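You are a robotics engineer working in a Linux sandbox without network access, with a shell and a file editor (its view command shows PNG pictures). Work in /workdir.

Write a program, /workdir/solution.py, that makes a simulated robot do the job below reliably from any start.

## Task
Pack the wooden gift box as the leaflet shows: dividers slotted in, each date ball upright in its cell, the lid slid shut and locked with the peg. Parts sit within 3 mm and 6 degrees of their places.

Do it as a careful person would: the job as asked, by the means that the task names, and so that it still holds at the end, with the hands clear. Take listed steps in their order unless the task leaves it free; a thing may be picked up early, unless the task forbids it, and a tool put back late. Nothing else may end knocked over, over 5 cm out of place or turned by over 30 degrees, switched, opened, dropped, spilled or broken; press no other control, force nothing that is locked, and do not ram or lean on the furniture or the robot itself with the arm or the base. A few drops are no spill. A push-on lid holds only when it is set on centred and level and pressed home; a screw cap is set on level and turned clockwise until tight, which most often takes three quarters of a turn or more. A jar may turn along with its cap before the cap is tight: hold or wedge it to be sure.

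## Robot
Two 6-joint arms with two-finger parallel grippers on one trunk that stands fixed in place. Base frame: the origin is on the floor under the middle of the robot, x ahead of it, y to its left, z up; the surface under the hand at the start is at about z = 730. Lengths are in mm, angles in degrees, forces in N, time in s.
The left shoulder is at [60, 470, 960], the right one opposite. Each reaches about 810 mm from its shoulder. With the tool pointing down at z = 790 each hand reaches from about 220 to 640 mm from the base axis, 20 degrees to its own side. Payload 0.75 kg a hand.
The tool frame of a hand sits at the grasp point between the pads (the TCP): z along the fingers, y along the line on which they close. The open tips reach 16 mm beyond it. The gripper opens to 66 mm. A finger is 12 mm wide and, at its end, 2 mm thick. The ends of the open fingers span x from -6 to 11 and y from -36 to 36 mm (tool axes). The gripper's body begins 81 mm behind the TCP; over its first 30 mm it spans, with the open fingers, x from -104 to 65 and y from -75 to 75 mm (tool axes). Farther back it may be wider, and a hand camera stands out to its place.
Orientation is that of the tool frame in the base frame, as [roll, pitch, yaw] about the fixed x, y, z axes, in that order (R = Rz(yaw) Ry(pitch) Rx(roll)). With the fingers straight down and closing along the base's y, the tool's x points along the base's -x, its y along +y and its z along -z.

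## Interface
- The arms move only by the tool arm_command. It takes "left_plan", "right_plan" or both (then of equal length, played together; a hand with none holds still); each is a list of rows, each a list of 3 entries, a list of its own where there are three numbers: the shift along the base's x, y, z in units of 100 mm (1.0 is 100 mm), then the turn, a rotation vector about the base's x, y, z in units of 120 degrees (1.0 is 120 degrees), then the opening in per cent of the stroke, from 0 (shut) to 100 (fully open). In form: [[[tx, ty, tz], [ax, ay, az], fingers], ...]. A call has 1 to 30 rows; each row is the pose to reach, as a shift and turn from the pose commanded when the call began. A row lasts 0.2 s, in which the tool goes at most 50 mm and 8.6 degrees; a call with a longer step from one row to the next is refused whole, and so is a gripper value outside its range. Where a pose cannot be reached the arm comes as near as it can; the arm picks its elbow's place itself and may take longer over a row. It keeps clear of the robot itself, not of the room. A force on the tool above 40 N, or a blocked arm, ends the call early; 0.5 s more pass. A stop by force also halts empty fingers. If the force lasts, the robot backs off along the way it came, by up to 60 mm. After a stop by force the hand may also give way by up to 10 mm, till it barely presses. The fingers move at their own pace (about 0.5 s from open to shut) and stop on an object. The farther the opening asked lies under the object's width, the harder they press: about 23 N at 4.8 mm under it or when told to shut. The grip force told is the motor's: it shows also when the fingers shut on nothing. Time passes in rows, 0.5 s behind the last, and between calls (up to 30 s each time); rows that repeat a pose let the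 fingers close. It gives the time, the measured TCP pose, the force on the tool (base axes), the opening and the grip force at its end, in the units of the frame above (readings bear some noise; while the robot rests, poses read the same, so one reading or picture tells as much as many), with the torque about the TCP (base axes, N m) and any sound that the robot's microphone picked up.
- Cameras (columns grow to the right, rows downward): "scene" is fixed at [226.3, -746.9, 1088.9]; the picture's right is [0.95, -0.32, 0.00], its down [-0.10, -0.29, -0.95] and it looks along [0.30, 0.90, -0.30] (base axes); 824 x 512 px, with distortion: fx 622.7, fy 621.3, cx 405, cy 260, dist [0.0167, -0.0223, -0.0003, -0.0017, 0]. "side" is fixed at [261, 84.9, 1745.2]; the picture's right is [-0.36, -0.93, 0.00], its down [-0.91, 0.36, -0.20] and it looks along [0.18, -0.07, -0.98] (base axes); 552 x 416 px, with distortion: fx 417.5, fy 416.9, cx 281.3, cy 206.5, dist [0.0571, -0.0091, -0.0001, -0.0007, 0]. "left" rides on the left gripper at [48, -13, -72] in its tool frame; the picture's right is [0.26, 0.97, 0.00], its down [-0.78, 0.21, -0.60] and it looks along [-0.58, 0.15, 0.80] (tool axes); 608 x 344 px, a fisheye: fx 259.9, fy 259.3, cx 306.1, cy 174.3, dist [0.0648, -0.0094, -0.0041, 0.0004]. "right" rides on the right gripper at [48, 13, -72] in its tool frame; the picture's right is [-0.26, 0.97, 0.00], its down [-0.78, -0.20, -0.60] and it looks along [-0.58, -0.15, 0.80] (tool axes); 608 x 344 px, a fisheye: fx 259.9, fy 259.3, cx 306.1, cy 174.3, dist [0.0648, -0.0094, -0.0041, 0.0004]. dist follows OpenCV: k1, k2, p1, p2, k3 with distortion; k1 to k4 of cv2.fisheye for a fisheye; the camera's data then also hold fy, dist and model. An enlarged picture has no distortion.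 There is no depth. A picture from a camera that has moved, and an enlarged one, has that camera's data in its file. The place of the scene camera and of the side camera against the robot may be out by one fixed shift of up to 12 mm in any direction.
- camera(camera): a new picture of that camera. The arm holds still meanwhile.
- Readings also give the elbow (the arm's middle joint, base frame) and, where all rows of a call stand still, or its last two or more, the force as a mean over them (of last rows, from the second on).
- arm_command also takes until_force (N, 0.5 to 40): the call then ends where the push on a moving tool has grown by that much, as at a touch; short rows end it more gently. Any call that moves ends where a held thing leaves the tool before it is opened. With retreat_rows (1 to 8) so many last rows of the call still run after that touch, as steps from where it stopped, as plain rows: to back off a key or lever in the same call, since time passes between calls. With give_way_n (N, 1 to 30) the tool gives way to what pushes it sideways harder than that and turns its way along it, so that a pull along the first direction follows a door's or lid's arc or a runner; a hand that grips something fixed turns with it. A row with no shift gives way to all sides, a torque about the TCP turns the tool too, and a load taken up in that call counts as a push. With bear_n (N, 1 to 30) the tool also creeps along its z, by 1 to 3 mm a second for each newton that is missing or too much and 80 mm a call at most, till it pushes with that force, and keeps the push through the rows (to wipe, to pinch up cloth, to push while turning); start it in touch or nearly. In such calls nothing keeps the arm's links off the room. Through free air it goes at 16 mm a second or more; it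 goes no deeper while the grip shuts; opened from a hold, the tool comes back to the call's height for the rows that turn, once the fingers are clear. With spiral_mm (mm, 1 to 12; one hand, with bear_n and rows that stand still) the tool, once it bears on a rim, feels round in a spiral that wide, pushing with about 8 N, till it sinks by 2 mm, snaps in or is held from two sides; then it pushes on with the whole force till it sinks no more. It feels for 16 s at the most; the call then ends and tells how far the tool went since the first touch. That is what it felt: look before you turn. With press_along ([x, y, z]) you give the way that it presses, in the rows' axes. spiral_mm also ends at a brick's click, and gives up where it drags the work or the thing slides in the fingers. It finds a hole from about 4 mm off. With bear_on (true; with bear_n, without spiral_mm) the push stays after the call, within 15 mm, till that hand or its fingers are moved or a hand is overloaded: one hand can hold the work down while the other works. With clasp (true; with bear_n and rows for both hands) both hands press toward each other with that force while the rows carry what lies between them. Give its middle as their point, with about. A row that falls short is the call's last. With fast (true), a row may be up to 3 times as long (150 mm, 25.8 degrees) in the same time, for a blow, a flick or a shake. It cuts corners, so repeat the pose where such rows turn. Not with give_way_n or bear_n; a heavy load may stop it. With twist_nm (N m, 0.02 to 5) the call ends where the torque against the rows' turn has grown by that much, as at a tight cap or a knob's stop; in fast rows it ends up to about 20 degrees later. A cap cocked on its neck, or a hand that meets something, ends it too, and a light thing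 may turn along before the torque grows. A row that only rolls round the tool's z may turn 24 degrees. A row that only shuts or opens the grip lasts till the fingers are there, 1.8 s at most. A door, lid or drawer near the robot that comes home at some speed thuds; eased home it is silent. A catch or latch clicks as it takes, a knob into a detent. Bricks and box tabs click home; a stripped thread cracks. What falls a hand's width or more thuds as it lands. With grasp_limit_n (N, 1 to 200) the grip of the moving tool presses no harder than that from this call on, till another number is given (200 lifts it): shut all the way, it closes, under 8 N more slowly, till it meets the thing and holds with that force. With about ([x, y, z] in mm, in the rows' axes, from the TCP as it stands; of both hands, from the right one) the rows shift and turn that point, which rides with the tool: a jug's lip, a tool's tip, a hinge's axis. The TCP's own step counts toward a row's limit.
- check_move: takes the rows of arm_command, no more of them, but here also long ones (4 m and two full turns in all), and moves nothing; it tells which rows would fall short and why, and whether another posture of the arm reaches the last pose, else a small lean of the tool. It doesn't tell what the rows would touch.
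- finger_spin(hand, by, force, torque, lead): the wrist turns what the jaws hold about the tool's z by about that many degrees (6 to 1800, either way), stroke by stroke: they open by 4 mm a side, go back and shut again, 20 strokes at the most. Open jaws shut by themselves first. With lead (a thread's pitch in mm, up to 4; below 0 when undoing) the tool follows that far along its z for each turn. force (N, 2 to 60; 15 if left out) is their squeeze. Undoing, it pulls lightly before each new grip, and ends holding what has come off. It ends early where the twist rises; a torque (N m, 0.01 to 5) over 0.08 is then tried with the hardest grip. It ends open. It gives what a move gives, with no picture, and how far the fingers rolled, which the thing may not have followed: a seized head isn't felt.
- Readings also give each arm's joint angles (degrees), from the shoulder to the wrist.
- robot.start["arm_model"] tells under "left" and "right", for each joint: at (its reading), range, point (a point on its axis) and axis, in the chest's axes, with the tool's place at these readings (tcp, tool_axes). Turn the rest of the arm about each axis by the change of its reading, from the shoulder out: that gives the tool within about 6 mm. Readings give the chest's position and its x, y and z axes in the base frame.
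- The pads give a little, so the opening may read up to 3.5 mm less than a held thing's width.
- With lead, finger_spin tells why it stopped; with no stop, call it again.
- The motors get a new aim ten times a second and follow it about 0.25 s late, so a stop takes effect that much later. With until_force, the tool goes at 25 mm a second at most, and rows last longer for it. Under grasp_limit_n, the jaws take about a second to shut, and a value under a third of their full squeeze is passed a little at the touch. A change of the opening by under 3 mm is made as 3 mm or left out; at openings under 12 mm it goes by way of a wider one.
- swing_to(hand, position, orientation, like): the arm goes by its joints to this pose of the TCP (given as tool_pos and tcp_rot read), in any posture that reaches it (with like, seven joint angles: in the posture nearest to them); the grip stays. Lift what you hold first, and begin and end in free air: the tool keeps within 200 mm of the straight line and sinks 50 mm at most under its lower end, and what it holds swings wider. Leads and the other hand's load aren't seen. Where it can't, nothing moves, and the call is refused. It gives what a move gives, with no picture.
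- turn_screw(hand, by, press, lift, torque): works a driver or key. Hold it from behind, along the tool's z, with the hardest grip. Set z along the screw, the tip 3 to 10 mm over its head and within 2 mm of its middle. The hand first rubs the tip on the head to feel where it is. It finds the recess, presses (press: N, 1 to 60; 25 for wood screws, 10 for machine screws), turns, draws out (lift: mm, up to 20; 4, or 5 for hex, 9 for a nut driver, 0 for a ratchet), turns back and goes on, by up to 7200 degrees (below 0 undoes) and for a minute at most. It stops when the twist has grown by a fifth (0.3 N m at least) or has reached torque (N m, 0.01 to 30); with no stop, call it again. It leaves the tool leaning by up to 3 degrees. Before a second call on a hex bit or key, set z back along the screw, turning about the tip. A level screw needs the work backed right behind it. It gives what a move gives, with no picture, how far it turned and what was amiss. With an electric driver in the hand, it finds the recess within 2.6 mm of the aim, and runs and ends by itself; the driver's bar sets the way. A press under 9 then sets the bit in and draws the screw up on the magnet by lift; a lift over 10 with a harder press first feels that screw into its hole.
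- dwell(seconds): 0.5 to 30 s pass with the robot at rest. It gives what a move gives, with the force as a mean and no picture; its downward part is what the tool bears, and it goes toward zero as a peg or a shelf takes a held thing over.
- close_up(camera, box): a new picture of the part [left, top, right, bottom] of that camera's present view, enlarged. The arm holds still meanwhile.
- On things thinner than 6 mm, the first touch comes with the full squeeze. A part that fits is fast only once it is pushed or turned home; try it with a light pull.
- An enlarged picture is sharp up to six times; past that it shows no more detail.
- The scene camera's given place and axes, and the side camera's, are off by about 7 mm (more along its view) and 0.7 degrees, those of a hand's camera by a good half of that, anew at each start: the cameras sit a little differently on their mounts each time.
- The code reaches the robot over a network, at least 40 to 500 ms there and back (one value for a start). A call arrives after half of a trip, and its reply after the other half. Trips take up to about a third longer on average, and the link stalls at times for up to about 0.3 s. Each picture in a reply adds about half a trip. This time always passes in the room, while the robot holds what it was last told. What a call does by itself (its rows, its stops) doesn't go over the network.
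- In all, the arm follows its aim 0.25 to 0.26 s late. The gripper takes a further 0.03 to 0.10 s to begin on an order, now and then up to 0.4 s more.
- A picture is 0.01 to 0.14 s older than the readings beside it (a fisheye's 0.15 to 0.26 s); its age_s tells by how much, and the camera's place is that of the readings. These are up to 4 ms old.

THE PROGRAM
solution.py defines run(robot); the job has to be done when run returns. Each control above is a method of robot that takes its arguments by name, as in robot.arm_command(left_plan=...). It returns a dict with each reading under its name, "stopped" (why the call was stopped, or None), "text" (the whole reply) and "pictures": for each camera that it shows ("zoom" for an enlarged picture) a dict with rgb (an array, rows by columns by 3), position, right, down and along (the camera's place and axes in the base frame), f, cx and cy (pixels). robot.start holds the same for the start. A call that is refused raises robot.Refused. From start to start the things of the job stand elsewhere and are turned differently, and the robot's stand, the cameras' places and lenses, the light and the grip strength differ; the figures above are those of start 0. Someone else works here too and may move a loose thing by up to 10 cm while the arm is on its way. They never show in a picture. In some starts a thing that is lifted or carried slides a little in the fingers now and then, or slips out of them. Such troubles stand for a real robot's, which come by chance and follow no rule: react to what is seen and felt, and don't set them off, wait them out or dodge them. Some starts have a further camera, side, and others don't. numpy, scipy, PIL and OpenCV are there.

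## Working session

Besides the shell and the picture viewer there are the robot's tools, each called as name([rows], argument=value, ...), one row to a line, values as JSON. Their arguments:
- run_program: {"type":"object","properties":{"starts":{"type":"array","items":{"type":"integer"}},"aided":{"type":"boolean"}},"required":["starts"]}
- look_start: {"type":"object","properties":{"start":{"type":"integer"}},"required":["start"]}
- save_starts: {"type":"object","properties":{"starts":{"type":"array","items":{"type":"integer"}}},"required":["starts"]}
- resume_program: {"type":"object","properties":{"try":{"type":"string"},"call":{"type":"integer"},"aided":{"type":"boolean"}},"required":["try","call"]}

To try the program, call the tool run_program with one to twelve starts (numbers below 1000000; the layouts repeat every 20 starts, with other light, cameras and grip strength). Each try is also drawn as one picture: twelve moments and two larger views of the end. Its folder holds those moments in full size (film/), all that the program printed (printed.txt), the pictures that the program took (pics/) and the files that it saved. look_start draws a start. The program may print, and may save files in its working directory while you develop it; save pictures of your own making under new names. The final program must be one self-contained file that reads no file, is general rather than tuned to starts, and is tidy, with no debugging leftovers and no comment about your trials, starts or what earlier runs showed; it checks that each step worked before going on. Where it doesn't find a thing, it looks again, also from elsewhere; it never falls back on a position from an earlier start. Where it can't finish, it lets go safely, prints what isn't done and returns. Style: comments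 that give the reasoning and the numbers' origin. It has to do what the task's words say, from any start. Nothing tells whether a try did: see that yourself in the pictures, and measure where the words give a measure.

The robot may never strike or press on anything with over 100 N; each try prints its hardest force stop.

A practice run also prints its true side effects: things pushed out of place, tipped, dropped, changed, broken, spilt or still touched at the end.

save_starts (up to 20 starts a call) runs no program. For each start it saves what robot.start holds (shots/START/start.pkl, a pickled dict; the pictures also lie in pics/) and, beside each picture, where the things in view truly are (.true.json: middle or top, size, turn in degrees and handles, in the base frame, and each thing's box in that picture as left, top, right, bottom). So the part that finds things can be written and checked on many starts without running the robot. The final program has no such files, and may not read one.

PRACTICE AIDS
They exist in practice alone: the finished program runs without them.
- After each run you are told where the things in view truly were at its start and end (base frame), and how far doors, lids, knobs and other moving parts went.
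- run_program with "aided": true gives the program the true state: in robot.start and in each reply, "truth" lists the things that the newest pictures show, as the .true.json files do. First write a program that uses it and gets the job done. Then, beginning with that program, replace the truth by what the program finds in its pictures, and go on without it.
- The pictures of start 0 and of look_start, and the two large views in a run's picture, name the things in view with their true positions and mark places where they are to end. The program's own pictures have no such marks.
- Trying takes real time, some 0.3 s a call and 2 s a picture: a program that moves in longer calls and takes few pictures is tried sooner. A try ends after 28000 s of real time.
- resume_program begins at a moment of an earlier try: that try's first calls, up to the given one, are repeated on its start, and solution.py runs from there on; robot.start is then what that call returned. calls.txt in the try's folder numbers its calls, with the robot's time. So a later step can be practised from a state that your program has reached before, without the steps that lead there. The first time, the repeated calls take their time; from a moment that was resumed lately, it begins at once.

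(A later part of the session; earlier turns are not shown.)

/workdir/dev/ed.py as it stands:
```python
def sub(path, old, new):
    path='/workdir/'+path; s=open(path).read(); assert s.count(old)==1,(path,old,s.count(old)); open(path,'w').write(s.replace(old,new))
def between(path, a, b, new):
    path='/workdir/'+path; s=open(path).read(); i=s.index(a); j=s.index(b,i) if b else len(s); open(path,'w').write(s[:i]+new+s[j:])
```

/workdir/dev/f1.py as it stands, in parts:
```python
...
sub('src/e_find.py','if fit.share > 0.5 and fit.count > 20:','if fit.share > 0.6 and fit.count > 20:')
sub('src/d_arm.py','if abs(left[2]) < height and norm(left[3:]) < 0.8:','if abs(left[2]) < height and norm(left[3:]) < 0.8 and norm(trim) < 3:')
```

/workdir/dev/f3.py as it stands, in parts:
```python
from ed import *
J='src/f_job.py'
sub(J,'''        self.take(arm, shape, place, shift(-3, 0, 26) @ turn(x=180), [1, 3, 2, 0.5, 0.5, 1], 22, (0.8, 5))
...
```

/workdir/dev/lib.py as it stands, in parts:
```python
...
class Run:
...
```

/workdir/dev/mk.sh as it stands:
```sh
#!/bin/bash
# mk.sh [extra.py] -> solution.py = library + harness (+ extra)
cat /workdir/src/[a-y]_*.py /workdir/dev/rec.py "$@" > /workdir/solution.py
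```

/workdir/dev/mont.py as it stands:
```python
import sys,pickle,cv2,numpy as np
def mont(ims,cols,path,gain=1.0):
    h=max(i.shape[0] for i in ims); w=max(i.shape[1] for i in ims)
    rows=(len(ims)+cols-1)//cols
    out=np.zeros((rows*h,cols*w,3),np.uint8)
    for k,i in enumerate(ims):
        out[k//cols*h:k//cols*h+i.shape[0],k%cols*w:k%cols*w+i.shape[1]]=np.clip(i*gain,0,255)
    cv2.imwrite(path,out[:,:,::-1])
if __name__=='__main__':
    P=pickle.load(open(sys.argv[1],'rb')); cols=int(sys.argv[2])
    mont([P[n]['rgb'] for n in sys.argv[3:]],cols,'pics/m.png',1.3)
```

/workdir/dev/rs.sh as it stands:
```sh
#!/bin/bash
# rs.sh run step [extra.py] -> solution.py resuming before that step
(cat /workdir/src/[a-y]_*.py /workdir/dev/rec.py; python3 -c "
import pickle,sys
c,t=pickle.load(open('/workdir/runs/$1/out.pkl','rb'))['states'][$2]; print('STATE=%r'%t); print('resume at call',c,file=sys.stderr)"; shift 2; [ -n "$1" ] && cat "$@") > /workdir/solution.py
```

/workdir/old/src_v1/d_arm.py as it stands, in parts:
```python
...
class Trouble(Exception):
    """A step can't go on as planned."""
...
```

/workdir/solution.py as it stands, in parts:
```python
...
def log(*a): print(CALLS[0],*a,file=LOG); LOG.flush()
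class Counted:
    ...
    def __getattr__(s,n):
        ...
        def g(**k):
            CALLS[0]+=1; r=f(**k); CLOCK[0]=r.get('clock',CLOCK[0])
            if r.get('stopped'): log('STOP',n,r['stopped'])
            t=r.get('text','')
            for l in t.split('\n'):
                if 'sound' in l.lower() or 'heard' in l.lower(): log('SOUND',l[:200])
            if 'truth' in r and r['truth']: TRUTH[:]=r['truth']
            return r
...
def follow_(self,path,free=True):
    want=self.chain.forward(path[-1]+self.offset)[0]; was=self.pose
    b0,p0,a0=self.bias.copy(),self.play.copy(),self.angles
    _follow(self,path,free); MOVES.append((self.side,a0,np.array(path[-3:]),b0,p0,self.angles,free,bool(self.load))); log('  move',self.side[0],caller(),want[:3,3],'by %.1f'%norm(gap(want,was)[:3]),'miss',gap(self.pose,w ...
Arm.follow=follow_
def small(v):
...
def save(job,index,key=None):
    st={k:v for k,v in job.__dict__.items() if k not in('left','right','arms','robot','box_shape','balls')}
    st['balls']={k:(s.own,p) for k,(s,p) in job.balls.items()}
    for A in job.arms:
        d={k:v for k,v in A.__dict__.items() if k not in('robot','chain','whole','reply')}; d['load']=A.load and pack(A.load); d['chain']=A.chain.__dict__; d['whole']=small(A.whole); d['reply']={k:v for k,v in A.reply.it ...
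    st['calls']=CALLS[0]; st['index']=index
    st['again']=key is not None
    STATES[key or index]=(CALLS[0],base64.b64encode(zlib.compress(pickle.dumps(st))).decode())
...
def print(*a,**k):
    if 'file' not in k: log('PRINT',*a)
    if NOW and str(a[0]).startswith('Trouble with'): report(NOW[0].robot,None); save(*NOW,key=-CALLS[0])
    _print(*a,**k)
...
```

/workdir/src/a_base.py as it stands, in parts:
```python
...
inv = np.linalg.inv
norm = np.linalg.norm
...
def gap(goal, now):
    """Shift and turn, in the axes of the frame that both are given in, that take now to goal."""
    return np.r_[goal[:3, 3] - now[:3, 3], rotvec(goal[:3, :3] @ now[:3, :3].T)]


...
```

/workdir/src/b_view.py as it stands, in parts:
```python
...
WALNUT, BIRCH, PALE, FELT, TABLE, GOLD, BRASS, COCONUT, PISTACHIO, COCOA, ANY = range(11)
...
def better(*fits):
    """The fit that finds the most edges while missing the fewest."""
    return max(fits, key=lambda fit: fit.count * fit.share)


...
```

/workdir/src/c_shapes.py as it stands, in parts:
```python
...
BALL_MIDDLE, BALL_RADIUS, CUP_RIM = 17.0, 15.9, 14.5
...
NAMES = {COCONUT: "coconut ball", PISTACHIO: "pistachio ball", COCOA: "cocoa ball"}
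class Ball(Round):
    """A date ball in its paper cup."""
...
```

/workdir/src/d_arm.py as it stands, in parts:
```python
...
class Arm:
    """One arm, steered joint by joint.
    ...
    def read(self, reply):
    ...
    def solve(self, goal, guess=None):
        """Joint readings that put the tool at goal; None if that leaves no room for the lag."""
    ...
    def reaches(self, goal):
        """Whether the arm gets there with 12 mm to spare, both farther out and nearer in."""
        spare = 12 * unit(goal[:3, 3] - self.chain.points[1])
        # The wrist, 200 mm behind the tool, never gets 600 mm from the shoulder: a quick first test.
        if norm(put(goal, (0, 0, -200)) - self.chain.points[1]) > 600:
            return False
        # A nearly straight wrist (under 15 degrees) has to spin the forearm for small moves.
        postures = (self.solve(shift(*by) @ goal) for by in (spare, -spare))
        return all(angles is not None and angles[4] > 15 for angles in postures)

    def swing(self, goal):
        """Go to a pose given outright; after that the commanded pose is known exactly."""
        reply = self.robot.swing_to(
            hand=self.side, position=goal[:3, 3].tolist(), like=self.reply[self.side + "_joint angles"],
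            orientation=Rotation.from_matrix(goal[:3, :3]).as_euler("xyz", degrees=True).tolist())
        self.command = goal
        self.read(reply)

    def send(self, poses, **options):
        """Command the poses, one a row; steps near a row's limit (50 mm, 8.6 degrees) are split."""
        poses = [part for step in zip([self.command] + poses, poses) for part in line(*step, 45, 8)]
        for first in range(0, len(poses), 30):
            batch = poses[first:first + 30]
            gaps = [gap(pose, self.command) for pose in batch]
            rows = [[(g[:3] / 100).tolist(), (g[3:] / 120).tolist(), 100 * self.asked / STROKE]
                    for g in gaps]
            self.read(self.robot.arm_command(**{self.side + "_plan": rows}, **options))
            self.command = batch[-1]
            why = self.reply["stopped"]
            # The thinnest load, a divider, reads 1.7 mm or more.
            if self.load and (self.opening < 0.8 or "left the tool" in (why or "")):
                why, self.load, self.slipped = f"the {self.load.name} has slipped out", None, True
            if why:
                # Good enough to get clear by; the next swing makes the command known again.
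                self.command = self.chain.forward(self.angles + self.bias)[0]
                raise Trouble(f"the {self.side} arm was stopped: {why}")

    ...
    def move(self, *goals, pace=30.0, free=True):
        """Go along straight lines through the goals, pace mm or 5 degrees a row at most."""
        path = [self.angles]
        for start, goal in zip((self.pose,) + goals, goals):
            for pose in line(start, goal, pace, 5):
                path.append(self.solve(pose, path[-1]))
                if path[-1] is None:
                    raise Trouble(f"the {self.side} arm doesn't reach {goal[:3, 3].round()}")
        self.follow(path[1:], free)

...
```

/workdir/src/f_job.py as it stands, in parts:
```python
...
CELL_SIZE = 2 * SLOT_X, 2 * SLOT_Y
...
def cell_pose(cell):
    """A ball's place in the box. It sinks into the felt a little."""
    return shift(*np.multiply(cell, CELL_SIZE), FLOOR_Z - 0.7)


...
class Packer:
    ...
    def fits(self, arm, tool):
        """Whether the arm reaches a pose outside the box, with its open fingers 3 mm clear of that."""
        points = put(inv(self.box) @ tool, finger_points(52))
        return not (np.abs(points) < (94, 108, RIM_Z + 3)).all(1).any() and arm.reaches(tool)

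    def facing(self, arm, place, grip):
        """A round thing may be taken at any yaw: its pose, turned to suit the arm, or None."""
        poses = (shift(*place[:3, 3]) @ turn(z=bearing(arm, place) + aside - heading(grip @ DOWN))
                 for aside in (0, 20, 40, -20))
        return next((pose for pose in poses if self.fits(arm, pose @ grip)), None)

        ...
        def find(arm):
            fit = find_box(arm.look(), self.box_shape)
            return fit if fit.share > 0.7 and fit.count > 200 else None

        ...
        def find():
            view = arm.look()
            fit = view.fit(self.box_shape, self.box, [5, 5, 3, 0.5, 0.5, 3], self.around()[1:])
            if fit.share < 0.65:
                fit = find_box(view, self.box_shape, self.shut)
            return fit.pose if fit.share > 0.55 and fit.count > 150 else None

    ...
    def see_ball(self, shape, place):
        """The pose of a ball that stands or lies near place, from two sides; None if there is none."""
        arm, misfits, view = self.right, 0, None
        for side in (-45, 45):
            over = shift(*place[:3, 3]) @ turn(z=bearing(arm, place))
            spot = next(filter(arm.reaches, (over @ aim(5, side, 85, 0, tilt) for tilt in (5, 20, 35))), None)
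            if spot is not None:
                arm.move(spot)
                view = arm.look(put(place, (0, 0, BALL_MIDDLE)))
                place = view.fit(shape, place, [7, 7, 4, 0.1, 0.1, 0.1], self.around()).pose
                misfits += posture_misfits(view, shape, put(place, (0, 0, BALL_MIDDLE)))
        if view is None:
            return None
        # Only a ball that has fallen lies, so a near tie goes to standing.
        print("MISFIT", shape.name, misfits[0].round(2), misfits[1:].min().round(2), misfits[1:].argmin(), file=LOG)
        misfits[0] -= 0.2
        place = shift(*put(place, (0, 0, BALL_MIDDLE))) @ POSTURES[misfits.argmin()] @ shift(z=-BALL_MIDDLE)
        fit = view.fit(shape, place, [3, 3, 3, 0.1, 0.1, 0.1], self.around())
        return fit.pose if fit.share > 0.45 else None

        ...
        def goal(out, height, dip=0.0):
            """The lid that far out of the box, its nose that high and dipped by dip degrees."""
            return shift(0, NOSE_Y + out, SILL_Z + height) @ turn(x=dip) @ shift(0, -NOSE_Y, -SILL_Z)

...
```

```bash
cd /workdir && python3 - <<'EOF'
import pickle,numpy as np,glob
np.set_printoptions(precision=1,suppress=True,linewidth=200)
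A={'left':[],'right':[]};E=[]
for f in glob.glob('/workdir/runs/03[047]_*/out.pkl'):
    for x in pickle.load(open(f,'rb'))['moves']:
        A[x[0]].append(x[2][-1]); E.append(np.abs(x[2][-1]-x[5]))
for s,a in A.items():
    a=np.array(a); print(s,len(a)); print(np.percentile(a,[0,0.1,1,50,99,99.9,100],axis=0))
print(np.percentile(E,[50,99,99.9,100],axis=0))
EOF
```

```text
left 3142
[[  4.8  -0.4  37.5 -15.5  25.7 -85. ]
 [  5.    0.9  39.  -15.3  26.5 -81.6]
 [  6.8   5.9  44.5 -11.   32.5 -78.6]
 [ 50.   40.8  78.1   0.   62.6 -10.5]
 [ 62.1  59.8 128.7  13.1  81.2  86. ]
 [ 64.   62.4 133.2  16.1  87.2  87.2]
 [ 64.1  62.7 133.6  18.6  89.5  87.7]]
right 4185
[[   3.9   -0.1   36.3  -36.4   16.4 -121.6]
 [   7.7    1.7   39.4  -35.5   17.7 -119.9]
 [  14.7    2.9   41.8  -25.4   19.  -110.2]
 [  55.6   52.6   57.2   -0.9   61.7    5.8]
 [  68.    62.7  133.4   73.4   83.2  103.3]
 [  69.7   64.   137.5   82.8   85.7  105.1]
 [  69.8   65.9  139.2   88.2   87.1  105.5]]
[[0.1 0.1 0.2 0.1 0.2 0.1]
 [0.4 0.8 1.  0.6 0.7 0.8]
 [0.8 1.2 1.5 1.  1.  1.5]
 [1.  1.6 2.1 1.4 1.3 1.8]]
```

```bash
cd /workdir && python3 - <<'EOF'
import pickle,numpy as np,glob,collections
np.set_printoptions(precision=1,suppress=True,linewidth=200)
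C=collections.defaultdict(list)
for d in glob.glob('/workdir/runs/03[047]_*'):
    M=pickle.load(open(d+'/out.pkl','rb'))['moves']; L=[];step=''
    for l in open(d+'/log.txt'):
        if ' STEP ' in l: step=l.split()[2]
        if '  move ' in l: L.append(step+' '+' '.join(l.split()[2:4]))
    if len(L)!=len(M): print(d,len(L),len(M)); continue
    for x,l in zip(M,L):
        a=x[2][-1]
        if a[4]<30 or abs(a[3])>45: C[l].append(a[3:5])
for k,v in sorted(C.items()): v=np.array(v); print(k,len(v),v.min(0),v.max(0))
EOF
```

```text
10 r move<take 1 [11.7 30. ] [11.7 30. ]
12 r move<rise 2 [ 9.7 27.7] [ 9.8 27.8]
12 r move<settle 2 [12.4 19.6] [14.1 26.7]
12 r move<take 10 [10.  18.5] [17.2 29.7]
12 r settle<take 19 [ 9.9 18. ] [17.6 27. ]
13 r move<take 2 [-1.5 24.1] [ 0.4 25.4]
13 r settle<take 9 [-1.5 24.1] [ 0.4 30. ]
19 r move<rise 10 [43.7 27.7] [49.  38.4]
19 r move<settle 2 [62.9 21. ] [70.3 23. ]
19 r move<take 42 [45.6 19.6] [70.3 30.7]
19 r settle<take 39 [59.6 19.2] [71.3 29.9]
4 l move<take 2 [ 0.9 25.7] [ 1.3 28.8]
4 l settle<take 3 [ 0.9 26.1] [ 0.9 26.2]
5 l move<take 4 [-2.6 28.7] [ 2.8 30. ]
5 l settle<take 2 [-0.5 28.2] [ 2.8 29. ]
7 r move<rise 23 [39.5 21.4] [58.6 32.9]
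7 r move<settle 5 [70.1 16.4] [80.8 20.7]
7 r move<take 44 [50.5 16.4] [88.2 31. ]
7 r settle<take 34 [60.1 17.7] [86.5 27.2]
8 r move<settle 1 [-1.7 27.7] [-1.7 27.7]
8 r move<take 1 [-1.7 27.7] [-1.7 27.7]
8 r settle<take 1 [-1.7 27.7] [-1.7 27.7]
```

```bash
cd /workdir && python3 - <<'EOF'
import sys; sys.path.insert(0,'dev')
from ed import *
sub('dev/rec.py',"""            t=r.get('text','')
""","""            t=r.get('text','')
            if n=='arm_command' and ('short' in t or 'reach' in t): log('TEXT',t[:t.find('clock')][:400].replace('\\n',' '))
""")
sub('dev/rec.py',"Arm.follow=follow_","""def follow__(self,path,free=True):
    try: follow_(self,path,free)
    finally:
        if np.abs(self.angles-path[-1]).max()>5: log('ASTRAY',self.angles,path[-1],self.reply['text'][:1500].replace('\\n',' '))
Arm.follow=follow__""")
EOF
dev/rs.sh 038_start44 7 <(echo "UNTIL=17; PATCH={}")
```

```text
resume at call 212
```

resume_program(try="038_start44", call=292, aided=true)

```text
start 44: the program ran to its end; ended at 516 s after 56 calls; force stops 0; side effects: none; picture: runs/041_start44/film.png
truly, at the start (base frame, mm): wooden gift box middle [535.0, 20.0, 757.0], turned -99.0 degrees; long divider middle [403.0, 321.0, 752.0], turned -95.0 degrees; short divider middle [340.0, 327.0, 752.0], turned -95.0 degrees; long divider middle [435.0, 318.0, 752.0], turned -95.0 degrees; short divider middle [371.0, 324.0, 752.0], turned -95.0 degrees; coconut date ball middle [431.0, -158.0, 756.0], turned -89.0 degrees; coconut date ball middle [432.0, -228.0, 756.0], turned -89.0 degrees; coconut date ball middle [434.0, -298.0, 756.0], turned -89.0 degrees; pistachio date ball middle [506.0, -157.0, 756.0], turned -89.0 degrees; pistachio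 date ball middle [507.0, -227.0, 756.0], turned -89.0 degrees; pistachio date ball middle [509.0, -297.0, 756.0], turned -89.0 degrees; cocoa date ball middle [581.0, -156.0, 756.0], turned -89.0 degrees; cocoa date ball middle [582.0, -226.0, 756.0], turned -89.0 degrees; cocoa date ball middle [584.0, -296.0, 756.0], turned -89.0 degrees; sliding window lid middle [554.0, 307.0, 757.0], turned -95.0 degrees; brass peg middle [369.0, -315.0, 760.0], turned -89.0 degrees
truly, at the end (base frame, mm): wooden gift box middle [381.0, 33.0, 757.0], turned -90.0 degrees; long divider middle [407.0, 31.0, 748.0], turned -90.0 degrees; short divider middle [381.0, 2.0, 748.0], turned 0.0 degrees; long divider middle [354.0, 31.0, 748.0], turned -90.0 degrees; short divider middle [381.0, 61.0, 748.0], turned 0.0 degrees; coconut date ball middle [421.0, -158.0, 756.0], turned -129.0 degrees; coconut date ball middle [433.0, -228.0, 756.0], turned -89.0 degrees; coconut date ball middle [449.0, -299.0, 756.0], turned -30.0 degrees; pistachio date ball middle [522.0, -170.0, 756.0], turned -158.0 degrees; pistachio date ball middle [515.0, -221.0, 757.0], turned -48.0 degrees; pistachio date ball middle [509.0, -297.0, 756.0], turned -89.0 degrees; cocoa date ball middle [581.0, -156.0, 756.0], turned -89.0 degrees; cocoa date ball middle [577.0, -217.0, 756.0], turned -157.0 degrees; cocoa date ball middle [607.0, -287.0, 756.0], turned -45.0 degrees; sliding window lid middle [556.0, 307.0, 757.0], turned -95.0 degrees; brass peg middle [369.0, -314.0, 760.0], turned -89.0 degrees
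Trouble with a coconut ball: the right arm doesn't reach [ 434. -309.  895.].
Trouble with a coconut ball: the right arm doesn't reach [ 434. -309.  865.].
Trouble with a coconut ball: the right arm doesn't reach [ 435. -309.  865.].
Trouble with a coconut ball: the right arm doesn't reach [ 435. -309.  865.].
Trouble with a coconut ball: the right arm doesn't reach [ 435. -309.  865.].
Not done from 7 a coconut ball
Traceback (most recent call last):
  File "solution.py", line 1802, in get_clear
    arm.rise(865 - arm.pose[2, 3])
    ~~~~~~~~^^^^^^^^^^^^^^^^^^^^^^
  File "solution.py", line 758, in rise
    self.move(shift(z=by) @ self.pose, pace=15)
    ~~~~~~~~~^^^^^^^^^^^^^^^^^^^^^^^^^^^^^^^^^^
  File "solution.py", line 721, in move
    raise Trouble(f"the {self.side} arm doesn't reach {goal[:3, 3].round()}")
<run_path>.Trouble: the right arm doesn't reach [ 435. -309.  865.]
```

```bash
cd /workdir && grep "ASTRAY\|TEXT" runs/041_start44/log.txt | cut -c1-900 | head -4
```

```text
243 TEXT 
243 ASTRAY [ 16.6  13.1 131.5  71.5  12.5 -91.6] [ 22.7  21.5 104.3   1.3  53.8  -4.1] clock: 496.7 left_tool_pos: [417.2, 350.7, 911.4] left_tcp_rot: [-178.6, -0.5, 90.2] left_contact_force: [3.8, -1.2, -2.2] left_ft_torque: [-0.02, 0.06, 0.06] left_opening: 65.7 left_grasp_force: 0.1 left_joint angles: [18.5, 10.4, 0.0, 105.9, 0.0, 65.1, -71.3] left_elbow: [166.9, 433.9, 1244.1] right_tool_pos: [433.2, -316.2, 827.5] right_tcp_rot: [-178.8, 33.4, -139.3] right_contact_force: [-0.5, 0.0, -3.4] right_ft_torque: [0.09, -0.01, -0.03] right_opening: 31.9 right_grasp_force: 4.0 right_joint angles: [16.6, 13.1, 0.0, 131.5, 71.5, 12.5, -91.6] right_elbow: [180.8, -434.0, 1238.9] right hand out of reach, approached as far as the arm can: row 1 (row 1: the arm can't take that pose from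 this posture; short by 6.0 mm and 2.0 degrees) right joints allow a turn about the tool's z of: [270.0, -80.0] 
244 TEXT 
244 ASTRAY [   8.3   23.8  139.8  134.9   44.9 -175. ] [ 22.7  30.2 106.4   1.3  43.   -4.1] clock: 498.2 left_tool_pos: [417.2, 350.7, 911.5] left_tcp_rot: [-178.6, -0.5, 90.2] left_contact_force: [3.9, -2.4, -0.6] left_ft_torque: [-0.02, 0.03, 0.06] left_opening: 65.7 left_grasp_force: 0.0 left_joint angles: [18.5, 10.4, 0.0, 105.9, 0.0, 65.1, -71.3] left_elbow: [166.9, 433.9, 1244.1] right_tool_pos: [437.2, -313.8, 815.5] right_tcp_rot: [-166.6, 56.5, -119.3] right_contact_force: [2.4, 0.6, 5.3] right_ft_torque: [-0.29, 0.21, 0.02] right_opening: 31.9 right_grasp_force: 4.2 right_joint angles: [8.3, 23.7, 0.0, 139.8, 134.8, 44.9, -175.0] right_elbow: [233.0, -445.1, 1210.8] right hand out of reach, approached as far as the arm can: row 4 (row 4: joint 6 at its end (1 is at the shoulder); short by 5.0 mm and 5.0 degrees) right joints allow a turn about the tool's z of: [350.0, 0.0] che
```

```bash
cd /workdir && cat > /tmp/e2.py <<'EOF'
import sys; sys.path.insert(0,'/workdir/dev')
from ed import *
sub('src/d_arm.py','''            why = self.reply["stopped"]
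''','''            why = self.reply["stopped"] or "out of reach" in self.reply["text"] and "a row fell short" or ""
''')
sub('src/d_arm.py','''"left the tool" in (why or "")):''','''"left the tool" in why):''')
sub('src/d_arm.py','''                path.append(self.solve(pose, path[-1]))
                if path[-1] is None:
                    raise Trouble(f"the {self.side} arm doesn't reach {goal[:3, 3].round()}")
''','''                angles = self.solve(pose, path[-1])
                if angles is None:
                    raise Trouble(f"the {self.side} arm doesn't reach {goal[:3, 3].round()}")
                # No joint may turn much faster than the tool, or the row would fall short.
                path += list(np.linspace(path[-1], angles, 2 + int(np.abs(angles - path[-1]).max() / 8))[1:])
''')
sub('src/d_arm.py','''(under 15 degrees) has to spin''','''(under 20 degrees) has to spin''')
sub('src/d_arm.py','''angles[4] > 15 for''','''angles[4] > 20 for''')
sub('src/d_arm.py','''like=self.reply[self.side + "_joint angles"],
''','''like=self.robot.start[self.side + "_joint angles"],
''')
sub('src/f_job.py','''                 for aside in (0, 20, 40, -20))
        return next(''','''                 for aside in (0, 20, 40, -20, 60))
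        return next(''')
EOF
python3 /tmp/e2.py; sed -i 's/like=self.robot.start\[self.side + "_joint angles"\],/like=self.robot.start[self.side + "_joint angles"],/' src/d_arm.py; grep -n "like=" src/d_arm.py; dev/rs.sh 038_start44 7 <(echo "UNTIL=17; PATCH={}")
```

```text
112:            hand=self.side, position=goal[:3, 3].tolist(), like=self.robot.start[self.side + "_joint angles"],resume at call 212
```

resume_program(try="038_start44", call=292, aided=true)

```text
start 44: the program ran to its end; ended at 1487 s after 670 calls; force stops 0; side effects: none; picture: runs/042_start44/film.png
truly, at the start (base frame, mm): wooden gift box middle [535.0, 20.0, 757.0], turned -99.0 degrees; long divider middle [403.0, 321.0, 752.0], turned -95.0 degrees; short divider middle [340.0, 327.0, 752.0], turned -95.0 degrees; long divider middle [435.0, 318.0, 752.0], turned -95.0 degrees; short divider middle [371.0, 324.0, 752.0], turned -95.0 degrees; coconut date ball middle [431.0, -158.0, 756.0], turned -89.0 degrees; coconut date ball middle [432.0, -228.0, 756.0], turned -89.0 degrees; coconut date ball middle [434.0, -298.0, 756.0], turned -89.0 degrees; pistachio date ball middle [506.0, -157.0, 756.0], turned -89.0 degrees; pistachio date ball middle [507.0, -227.0, 756.0], turned -89.0 degrees; pistachio date ball middle [509.0, -297.0, 756.0], turned -89.0 degrees; cocoa date ball middle [581.0, -156.0, 756.0], turned -89.0 degrees; cocoa date ball middle [582.0, -226.0, 756.0], turned -89.0 degrees; cocoa date ball middle [584.0, -296.0, 756.0], turned -89.0 degrees; sliding window lid middle [554.0, 307.0, 757.0], turned -95.0 degrees; brass peg middle [369.0, -315.0, 760.0], turned -89.0 degrees
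truly, at the end (base frame, mm): wooden gift box middle [382.0, 33.0, 757.0], turned -90.0 degrees; long divider middle [408.0, 30.0, 748.0], turned -90.0 degrees; short divider middle [382.0, 1.0, 748.0], turned 1.0 degrees; long divider middle [355.0, 30.0, 748.0], turned -90.0 degrees; short divider middle [381.0, 60.0, 748.0], turned 0.0 degrees; coconut date ball middle [330.0, -28.0, 752.0], turned 156.0 degrees; coconut date ball middle [383.0, 31.0, 752.0], turned -122.0 degrees; coconut date ball middle [434.0, 90.0, 752.0], turned -86.0 degrees; pistachio date ball middle [435.0, 30.0, 752.0], turned -39.0 degrees; pistachio date ball middle [381.0, -29.0, 752.0], turned -5.0 degrees; pistachio date ball middle [329.0, 89.0, 752.0], turned -101.0 degrees; cocoa date ball middle [381.0, 89.0, 752.0], turned -80.0 degrees; cocoa date ball middle [329.0, 29.0, 752.0], turned 176.0 degrees; cocoa date ball middle [432.0, -24.0, 752.0], turned -69.0 degrees; sliding window lid middle [556.0, 307.0, 757.0], turned -95.0 degrees; brass peg middle [369.0, -314.0, 760.0], turned -89.0 degrees
Trouble with a cocoa ball: the cocoa ball isn't seen where it should be.
```

```bash
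cd /workdir && grep "STEP\|MISFIT\|PRINT\|RESULT\|BALLS\|ASTRAY\|TEXT\|SOUND\|STOP" runs/042_start44/log.txt | cut -c1-420
```

```text
224 STEP 7 a coconut ball t=471
MISFIT coconut ball 1.0 0.65 58
MISFIT coconut ball 1.07 0.21 19
MISFIT coconut ball 0.34 0.54 73
301 STEP 8 a coconut ball t=598
MISFIT coconut ball 0.36 0.57 73
329 STEP 9 a coconut ball t=638
MISFIT coconut ball 1.17 0.39 50
MISFIT coconut ball 1.12 0.35 2
MISFIT coconut ball 0.23 0.52 74
390 STEP 10 a pistachio ball t=743
MISFIT pistachio ball 0.26 0.51 72
431 STEP 11 a pistachio ball t=796
MISFIT pistachio ball 0.76 0.41 6
MISFIT pistachio ball 0.14 0.49 74
482 STEP 12 a pistachio ball t=876
MISFIT pistachio ball 0.73 0.33 67
MISFIT pistachio ball 1.04 0.46 4
MISFIT pistachio ball 0.15 0.41 73
557 STEP 13 a cocoa ball t=999
MISFIT cocoa ball 0.76 0.63 40
575 PRINT Trouble with a cocoa ball: the cocoa ball isn't seen where it should be.
MISFIT cocoa ball 1.01 0.95 40
620 STEP 14 a cocoa ball t=1093
MISFIT cocoa ball 1.34 0.63 49
MISFIT cocoa ball 1.07 0.56 3
MISFIT cocoa ball 0.23 0.59 72
696 STEP 15 a cocoa ball t=1213
MISFIT cocoa ball 0.23 0.37 73
720 STEP 16 checking the balls t=1248
879 RESULT box [382.0, 33.0] 0.0 coco+0+0 1.0,0.5,0 | coco+0+1 -1.0,-0.5,0 | coco+1+1 -1.0,0.5,0 | coco+1-1 -3.0,4.5,0 T107 | coco-1+0 0.0,-1.5,0 | coco-1-1 1.0,0.5,0 | lid 174.0,271.0,-26 | long -0.5,-0.5,0 | long -0.5,-0.5,0 | peg 40.3,-442.5,-24 | pist+0-1 -1.0,-0.5,0 | pist+1+0 0.0,-0.5,0 | pist-1+1 0.0,-0.5,0 | short -1.0,0.0,0 | short 0.0,0.0,0
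879 BALLS {(-1, 1): [0.8, 0.4], (0, 1): [-0.3, 0.3], (1, 1): [0.1, 0.4], (-1, 0): [0.3, -0.6], (0, 0): [0.7, 0.4], (1, 0): [-0.1, -2.2], (-1, -1): [0.8, 1.3], (0, -1): [-0.3, 0.1], (1, -1): [-1.4, 0.9]}
882 RESULT box [382.0, 33.0] 0.0 coco+0+0 1.0,0.5,0 | coco+0+1 -1.0,-0.5,0 | coco+1+1 -1.0,0.5,0 | coco+1-1 -3.0,4.5,0 T107 | coco-1+0 0.0,-1.5,0 | coco-1-1 1.0,0.5,0 | lid 174.0,271.0,-26 | long -0.5,-0.5,0 | long -0.5,-0.5,0 | peg 40.3,-442.5,-24 | pist+0-1 -1.0,-0.5,0 | pist+1+0 0.0,-0.5,0 | pist-1+1 0.0,-0.5,0 | short -1.0,0.0,0 | short 0.0,0.0,0
```

```bash
cd /workdir && awk '$1>=720' runs/042_start44/log.txt | grep "see_balls\|grip_in_cell.*box" | grep -v "wooden" | awk '{print $1,$2,$3,$4,$5,$6,$7,$8,$9,$10,$11}' | grep "pist\|box" | head -60; awk '$1>=557 && $1<=590' runs/042_start44/log.txt | grep "#" | grep -v find_round | cut -c1-150
```

```text
723 #298 see_balls<check_balls box 0.91 2101 [ 1.5 0.6 0.1 -0.2
723 #299 see_balls<check_balls pistachio_ball 0.54 44 [-3.4 0.4 0. -0. 0.
723 #300 see_balls<check_balls pistachio_ball 0.51 42 [-3.5 0.4 0. -0. 0.
725 #305 see_balls<check_balls box 0.91 2170 [-0. 0.7 0.2 -0.1 0.2
725 #310 see_balls<check_balls pistachio_ball 0.50 41 [ 1.2 -1.3 0. -0.
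725 #311 see_balls<check_balls pistachio_ball 0.48 39 [ 1.3 -1.3 0. -0.
727 #312 see_balls<check_balls box 0.92 1711 [-0.3 -0. 0.6 0. 0.1
727 #315 see_balls<check_balls pistachio_ball 0.61 51 [-0.7 0.1 0. -0. -0.
727 #316 see_balls<check_balls pistachio_ball 0.61 51 [-0.8 0.1 0. -0. -0.
731 #319 grip_in_cell<check_balls box 0.84 866 [-1. -0.8 0.3 0.2 -0.3
749 #328 grip_in_cell<check_balls box 0.94 828 [ 0.8 0.6 0. -0.1
777 #345 grip_in_cell<check_balls box 0.80 977 [-0.8 -0.4 0.2 -0. -0.2
795 #355 grip_in_cell<check_balls box 0.78 642 [ 0.6 0.2 -0.1 -0.1
813 #364 see_balls<check_balls box 0.91 2063 [ 0.4 0.2 0.2 -0.1
813 #365 see_balls<check_balls pistachio_ball 0.59 48 [ 0.8 0.4 0. -0.
813 #366 see_balls<check_balls pistachio_ball 0.59 48 [ 0.8 0.4 0. -0.
815 #371 see_balls<check_balls box 0.91 2182 [-0.1 -0. -0. -0.1 0.2
815 #376 see_balls<check_balls pistachio_ball 0.61 51 [-0.5 -2.5 0. 0. -0.
815 #377 see_balls<check_balls pistachio_ball 0.60 50 [-0.5 -2.6 0. 0. -0.
817 #378 see_balls<check_balls box 0.91 1690 [-0.4 0.6 0. 0. 0.2
817 #381 see_balls<check_balls pistachio_ball 0.66 56 [-0.8 0.1 0. -0. -0.
817 #382 see_balls<check_balls pistachio_ball 0.65 55 [-0.8 0.1 0. -0. -0.
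821 #385 grip_in_cell<check_balls box 0.89 1049 [-0.5 -0.8 -0.4 -0.1 0.
840 #394 see_balls<check_balls box 0.92 2133 [ 1.6 -0.3 0.3 -0.2
840 #395 see_balls<check_balls pistachio_ball 0.57 47 [ 0.7 0.4 0. -0.
840 #396 see_balls<check_balls pistachio_ball 0.60 49 [ 0.8 0.4 0. -0.
842 #401 see_balls<check_balls box 0.92 2199 [-0.3 1. 0.2 -0.1 0.3
842 #406 see_balls<check_balls pistachio_ball 0.55 46 [ 0.8 -1.7 0. -0.
842 #407 see_balls<check_balls pistachio_ball 0.55 46 [ 0.8 -1.7 -0. -0.
844 #408 see_balls<check_balls box 0.91 1714 [-0.8 -0.2 -0.2 -0. 0.2
844 #411 see_balls<check_balls pistachio_ball 0.61 52 [-0.7 0.1 0. -0. -0.
844 #412 see_balls<check_balls pistachio_ball 0.61 52 [-0.7 0.1 0. -0. -0.
848 #415 grip_in_cell<check_balls box 0.90 1069 [-0.1 -0.6 0.6 -0.1 0.
874 #432 see_balls<check_balls box 0.92 2100 [ 1.2 0.1 0.1 -0.1
874 #433 see_balls<check_balls pistachio_ball 0.59 48 [ 0.8 0.4 0. -0.
874 #434 see_balls<check_balls pistachio_ball 0.59 48 [ 0.8 0.4 0. -0.
876 #439 see_balls<check_balls box 0.90 2188 [ 0.1 0.6 0.3 -0.
876 #444 see_balls<check_balls pistachio_ball 0.55 46 [-0.1 -2.2 0. 0. -0.
876 #445 see_balls<check_balls pistachio_ball 0.55 46 [-0.1 -2.2 0. 0. -0.
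878 #446 see_balls<check_balls box 0.91 1712 [-0.2 -1. -0.2 -0.1 0.1
878 #449 see_balls<check_balls pistachio_ball 0.61 52 [-0.3 0.1 0. -0. -0.
878 #450 see_balls<check_balls pistachio_ball 0.61 52 [-0.3 0.1 0. -0. -0.
561 #200 see_ball<find cocoa_ball 0.66 55 [-1.9 -1.7  8.   0.   0.  -0. ] @ [ 599.4 -290.2  748.7]
563 #201 see_ball<find cocoa_ball 0.66 60 [-0.8  3.  -2.8  0.  -0.  -0. ] @ [ 598.6 -287.1  745.9]
563 #202 see_ball<find cocoa_ball 0.65 59 [ 0.2 -0.1 -0.5  0.  -0.  -0. ] @ [ 598.9 -287.2  745.5]
565 #203 take<lift_ball cocoa_ball 0.53 42 [-1.8  1.5  1.9 -0.   0.   0. ] @ [ 596.7 -288.   747.4]
565 #204 take<lift_ball cocoa_ball 0.54 44 [-2.   1.9  2.4 -0.   0.  -0. ] @ [ 596.2 -288.   747.9]
569 #205 take<lift_ball cocoa_ball 0.40 32 [-0.6  0.3 -2.6  0.  -0.  -0. ] @ [ 596.1 -288.3  744.8]
569 #206 take<lift_ball cocoa_ball 0.38 30 [-0.3 -0.1 -3.  -0.   0.  -0. ] @ [ 596.6 -288.3  744.5]
572 #207 lift_ball<take_ball cocoa_ball 0.37 21 [ 0.  -1.  -1.9 -0.   0.  -0. ] @ [ 597.5 -289.   799.9]
572 #208 lift_ball<take_ball cocoa_ball 0.45 25 [ 0.7 -1.5 -2.8  0.  -0.  -0. ] @ [ 598.3 -288.7  799.1]
575 #209 add_ball<<module> box 0.80 664 [ 1.4  1.3  3.  -0.  -0.3  0.1] @ [378.8  31.7 733. ]
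575 #210 add_ball<<module> cocoa_ball 0.32 18 [ 0.1 -0.4 -0.9  0.  -0.   0. ] @ [430.4 -27.8 778.6]
575 #211 add_ball<<module> cocoa_ball 0.41 23 [ 0.7 -0.9 -1.7  0.  -0.   0. ] @ [431.1 -28.3 777.8]
582 #212 find<search box 0.89 2186 [ 0.4 -1.2 -2.9 -0.1  0.5 -0. ] @ [379.2  30.5 730.1]
```

```bash
cd /workdir/dev && cat g2.py && python3 g2.py 042_start44 200 201 299 376 444 310
```

```text
from lib import *
R=Run(sys.argv[1]); ims=[dots(R[int(k)],w=500) for k in sys.argv[2:]]
mont(ims,3,'/workdir/pics/m.png')
```

View /workdir/pics/m.png

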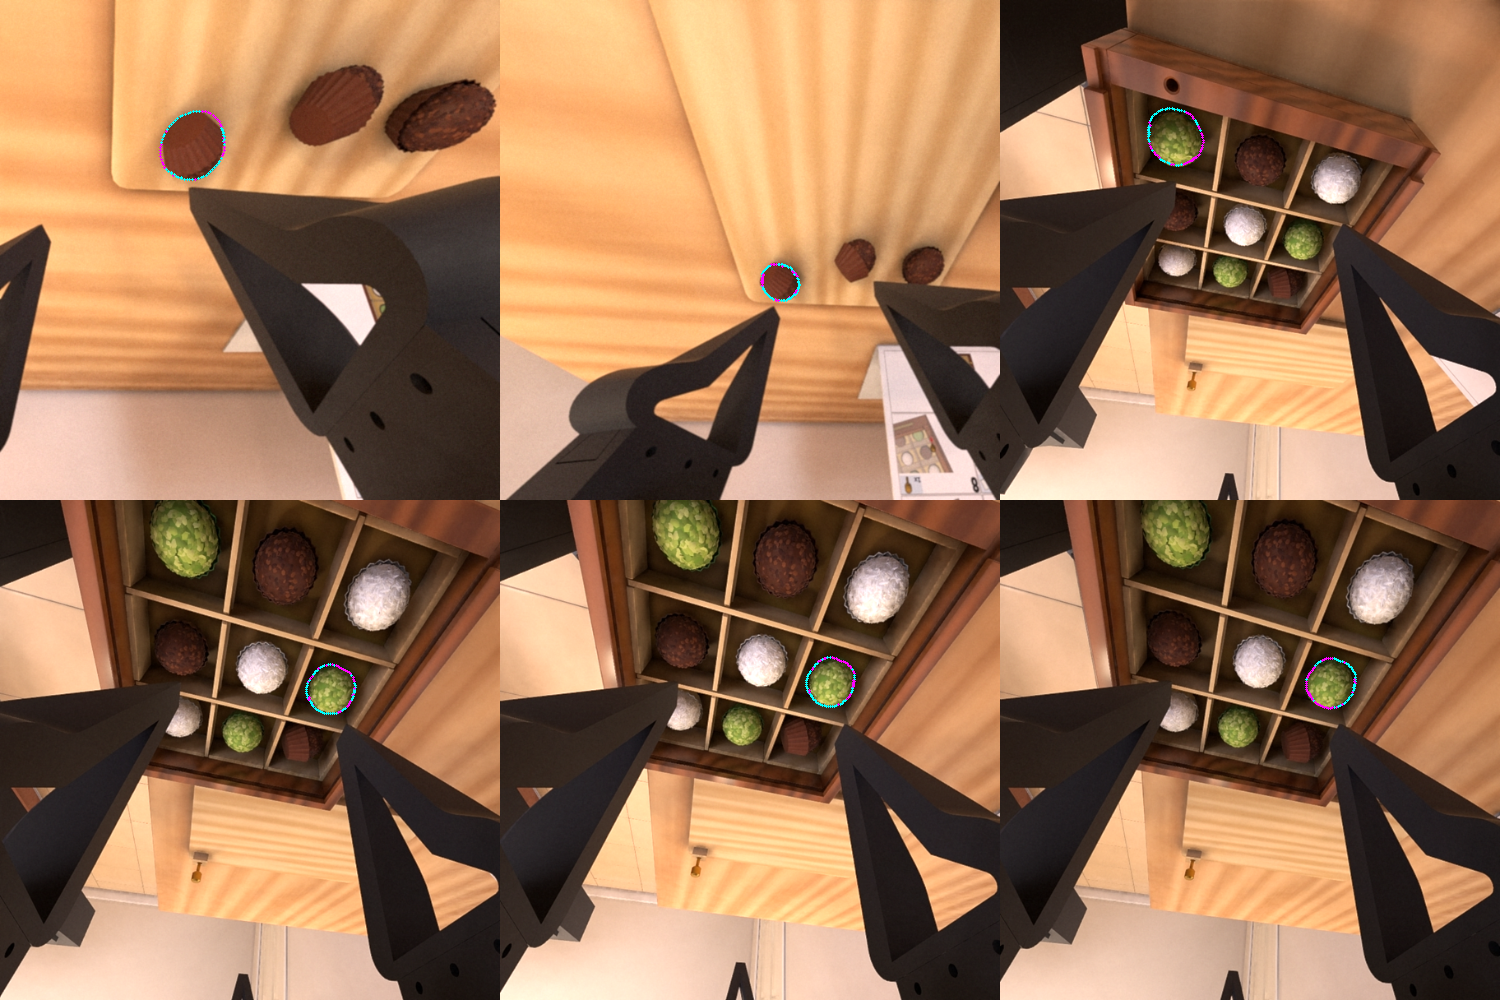

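```bash
cd /workdir/dev && cat > h6.py <<'EOF'
from lib import *
import re
class Dome(Round):
    def __init__(s,fl,r,low=-30):
        dome=[(BALL_MIDDLE+r*np.sin(a),r*np.cos(a)) for a in np.radians(np.arange(low,90,6))]
        super().__init__('d',[dome],fl,least=.33)
out=[]
for d in sorted(glob.glob('/workdir/runs/03[04]_*'))+['/workdir/runs/042_start44']:
    L=open(d+'/log.txt').read().split('\n'); B=[i for i,l in enumerate(L) if 'BALLS' in l]
    if not B: continue
    res=[l for l in L[:B[0]] if 'RESULT' in l][-1]
    T={(int(r),int(c)):(float(x),float(y)) for r,c,x,y,t in re.findall(r'\w{4}([+-]\d)([+-]\d) (-?[\d.]+),(-?[\d.]+),-?\d+( T)?',res) if not t}
    R=Run(os.path.basename(d)); ks=[k for k,f in enumerate(R.fits) if 'see_balls' in f['by'] or 'check_balls' in f['by'] and 'grip' not in f['by'] and 'set_' not in f['by']]
    calls=sorted({R.fits[k]['call'] for k in ks})[-3:]
    done=set()
    for k in ks:
        f=R.fits[k]
        if f['call'] not in calls or f['shape'][0]!='Ball': continue
        box=f['others'][0][1]; cell=tuple(np.rint((inv(box)@f['prior'])[:2,3]/CELL_SIZE).astype(int))
        if cell in done or cell not in T: continue
        done.add(cell); v=R[k]; row=[v.shape.own,*cell,*T[cell]]
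        for sh in (Ball(v.shape.own),Dome(v.shape.own,15.9,-72),Dome(v.shape.own,15.3,-72),Dome(v.shape.own,16.4,-72)):
            fit=better(*(v.fit(sh,box@cell_pose(cell),[o,o,.1,.1,.1,.1],v.others,.55) for o in (2.5,6)))
            row+=[*gap(inv(box)@fit.pose,cell_pose(cell))[:2],fit.share]
        out.append(row)
out=np.array(out); np.save('/tmp/h6.npy',out)
for fl in (COCONUT,PISTACHIO,COCOA):
    o=out[out[:,0]==fl]
    for m in range(4):
        e=o[:,5+3*m:7+3*m]-o[:,3:5]; n=norm(e,axis=1)
        print(NAMES[fl],m,len(o),'mean',e.mean(0),'sd',e.std(0),'p90 %.1f max %.1f'%(np.percentile(n,90),n.max()),'share',np.percentile(o[:,7+3*m],[0,10,50]))
EOF
time python3 h6.py
```

```text
Traceback (most recent call last):
  File "/workdir/dev/h6.py", line 11, in <module>
    res=[l for l in L[:B[0]] if 'RESULT' in l][-1]
        ~~~~~~~~~~~~~~~~~~~~~~~~~~~~~~~~~~~~~~^^^^
IndexError: list index out of range

real	0m0.829s
user	0m0.590s
sys	0m0.082s
```

```bash
cd /workdir/dev && python3 - <<'EOF'
s=open('h6.py').read()
s=s.replace("    res=[l for l in L[:B[0]] if 'RESULT' in l][-1]","    res=[l for l in L[:B[0]] if 'RESULT' in l]\n    if not res: continue\n    res=res[-1]")
open('h6.py','w').write(s)
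EOF
time python3 h6.py
```

```text
coconut ball 0 3 mean [0.21 0.19] sd [0.63 0.4 ] p90 1.0 max 1.1 share [0.6  0.61 0.64]
coconut ball 1 3 mean [-0.13  0.61] sd [1.06 0.53] p90 1.7 max 1.8 share [0.44 0.46 0.53]
coconut ball 2 3 mean [-1.41  0.36] sd [0.48 0.73] p90 2.2 max 2.5 share [0.4  0.4  0.41]
coconut ball 3 3 mean [0.19 0.81] sd [0.39 0.49] p90 1.3 max 1.5 share [0.56 0.58 0.66]
pistachio ball 0 3 mean [ 0.45 -0.04] sd [0.39 1.18] p90 1.6 max 1.7 share [0.55 0.56 0.59]
pistachio ball 1 3 mean [0.37 1.91] sd [0.8  0.24] p90 2.4 max 2.4 share [0.43 0.44 0.49]
pistachio ball 2 3 mean [-0.83  2.23] sd [0.89 0.55] p90 2.7 max 2.8 share [0.39 0.39 0.43]
pistachio ball 3 3 mean [0.69 1.46] sd [0.24 0.38] p90 2.0 max 2.2 share [0.51 0.52 0.54]
cocoa ball 0 2 mean [0.54 0.89] sd [0.2  0.05] p90 1.1 max 1.1 share [0.52 0.54 0.6 ]
cocoa ball 1 2 mean [0.81 2.19] sd [0.97 0.21] p90 2.6 max 2.7 share [0.47 0.47 0.49]
cocoa ball 2 2 mean [0.79 2.59] sd [1.54 0.15] p90 3.3 max 3.4 share [0.41 0.42 0.46]
cocoa ball 3 2 mean [1.03 1.55] sd [0.03 0.2 ] p90 2.0 max 2.0 share [0.53 0.54 0.58]
real	0m10.669s
user	0m10.286s
sys	0m0.125s
```

```bash
cd /workdir/dev && grep -n "RESULT\|BALLS\|STEP 1[5-7]" ../runs/034_start46/log.txt | cut -c1-100; grep "#" ../runs/034_start46/log.txt | awk '{print $3,$4}' | sort | uniq -c | grep -i "ball" 
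```

```text
299:194 BALLS {(1, 1): [1.1, 0.1]}
364:240 BALLS {(1, 1): [1.1, 0.1], (0, 0): [1.2, 1.6]}
428:292 BALLS {(1, 1): [1.1, 0.1], (0, 0): [1.2, 1.6], (-1, -1): [-0.1, 0.3]}
490:337 BALLS {(1, 1): [1.1, 0.1], (0, 0): [1.2, 1.6], (-1, -1): [-0.1, 0.3], (-1, 1): [2.2, 1.3]}
525:364 BALLS {(1, 1): [1.1, 0.1], (0, 0): [1.2, 1.6], (-1, -1): [-0.1, 0.3], (-1, 1): [2.2, 1.3], (
571:401 BALLS {(1, 1): [1.1, 0.1], (0, 0): [1.2, 1.6], (-1, -1): [-0.1, 0.3], (-1, 1): [2.2, 1.3], (
634:447 BALLS {(1, 1): [1.1, 0.1], (0, 0): [1.2, 1.6], (-1, -1): [-0.1, 0.3], (-1, 1): [2.2, 1.3], (
677:480 BALLS {(1, 1): [1.1, 0.1], (0, 0): [1.2, 1.6], (-1, -1): [-0.1, 0.3], (-1, 1): [2.2, 1.3], (
678:480 STEP 15 a cocoa ball t=668
727:518 BALLS {(1, 1): [1.1, 0.1], (0, 0): [1.2, 1.6], (-1, -1): [-0.1, 0.3], (-1, 1): [2.2, 1.3], (
728:518 STEP 16 checking the balls t=719
781:549 RESULT box [377.0, 39.0] 2.0 coco+0+0 1.0,1.5,0 | coco+0+1 1.0,-0.5,0 | coco+1+1 0.0,0.7,0 |
782:549 BALLS {(-1, 1): [-0.5, -0.1], (0, 1): [1.3, 0.5], (1, 1): [1.1, 0.2], (-1, 0): [0.3, 1.3], (
783:549 STEP 17 entering the lid t=767
918:651 RESULT box [377.0, 31.0] 2.0 coco+0+0 1.0,1.5,0 | coco+0+1 1.0,0.5,0 | coco+1+1 1.0,-0.4,0 |
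      9 add_ball<<module> box
      3 add_ball<<module> cocoa_ball
      3 add_ball<<module> coconut_ball
      3 add_ball<<module> pistachio_ball
      1 centre_ball<check_balls box
     11 find_round<find cocoa_ball
     20 find_round<find coconut_ball
      6 find_round<find pistachio_ball
     66 look<set_ball_down box
      6 see_balls<check_balls box
      6 see_balls<check_balls cocoa_ball
      6 see_balls<check_balls coconut_ball
      6 see_balls<check_balls pistachio_ball
     22 set_ball_down<add_ball cocoa_ball
     18 set_ball_down<add_ball coconut_ball
     22 set_ball_down<add_ball pistachio_ball
      3 set_ball_down<centre_ball pistachio_ball
      6 take<take_ball cocoa_ball
      9 take<take_ball coconut_ball
      6 take<take_ball pistachio_ball
      3 take_ball<add_ball cocoa_ball
      3 take_ball<add_ball coconut_ball
      3 take_ball<add_ball pistachio_ball
```

```bash
cd /workdir/dev && sed -i 's/L\[:B\[0\]\]/L[:B[-1]]/' h6.py && time python3 h6.py
```

```text
coconut ball 0 66 mean [-0.15 -0.12] sd [0.6 0.6] p90 1.3 max 1.6 share [0.43 0.5  0.6 ]
coconut ball 1 66 mean [-0.36 -0.1 ] sd [0.78 0.71] p90 1.9 max 2.5 share [0.36 0.4  0.46]
coconut ball 2 66 mean [-1.03 -0.33] sd [1.27 1.15] p90 3.1 max 3.6 share [0.31 0.34 0.4 ]
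coconut ball 3 66 mean [-0.23  0.53] sd [0.64 0.61] p90 1.6 max 2.1 share [0.37 0.45 0.6 ]
pistachio ball 0 65 mean [-0.18  0.17] sd [0.65 0.85] p90 1.7 max 2.1 share [0.41 0.48 0.54]
pistachio ball 1 65 mean [-0.76  1.67] sd [1.14 0.92] p90 3.0 max 3.3 share [0.3  0.36 0.43]
pistachio ball 2 65 mean [-1.28  2.25] sd [1.25 0.9 ] p90 3.7 max 4.0 share [0.3  0.34 0.43]
pistachio ball 3 65 mean [-0.41  1.  ] sd [0.86 1.01] p90 2.3 max 2.7 share [0.36 0.43 0.51]
cocoa ball 0 65 mean [-0.23  0.31] sd [0.57 0.49] p90 1.2 max 1.6 share [0.43 0.47 0.56]
cocoa ball 1 65 mean [-0.25  1.37] sd [1.23 0.77] p90 2.7 max 2.9 share [0.29 0.37 0.44]
cocoa ball 2 65 mean [-0.39  1.58] sd [1.84 1.02] p90 3.4 max 3.8 share [0.29 0.33 0.4 ]
cocoa ball 3 65 mean [-0.11  1.07] sd [0.77 0.52] p90 1.9 max 2.5 share [0.37 0.43 0.5 ]
real	5m54.499s
user	5m34.127s
sys	0m2.215s
```

```bash
cd /workdir && sed -i 's/misfits\[0\] -= 0.2$/misfits[0] -= 0.04/' src/f_job.py && dev/mk.sh
```

```text
(no output)
```

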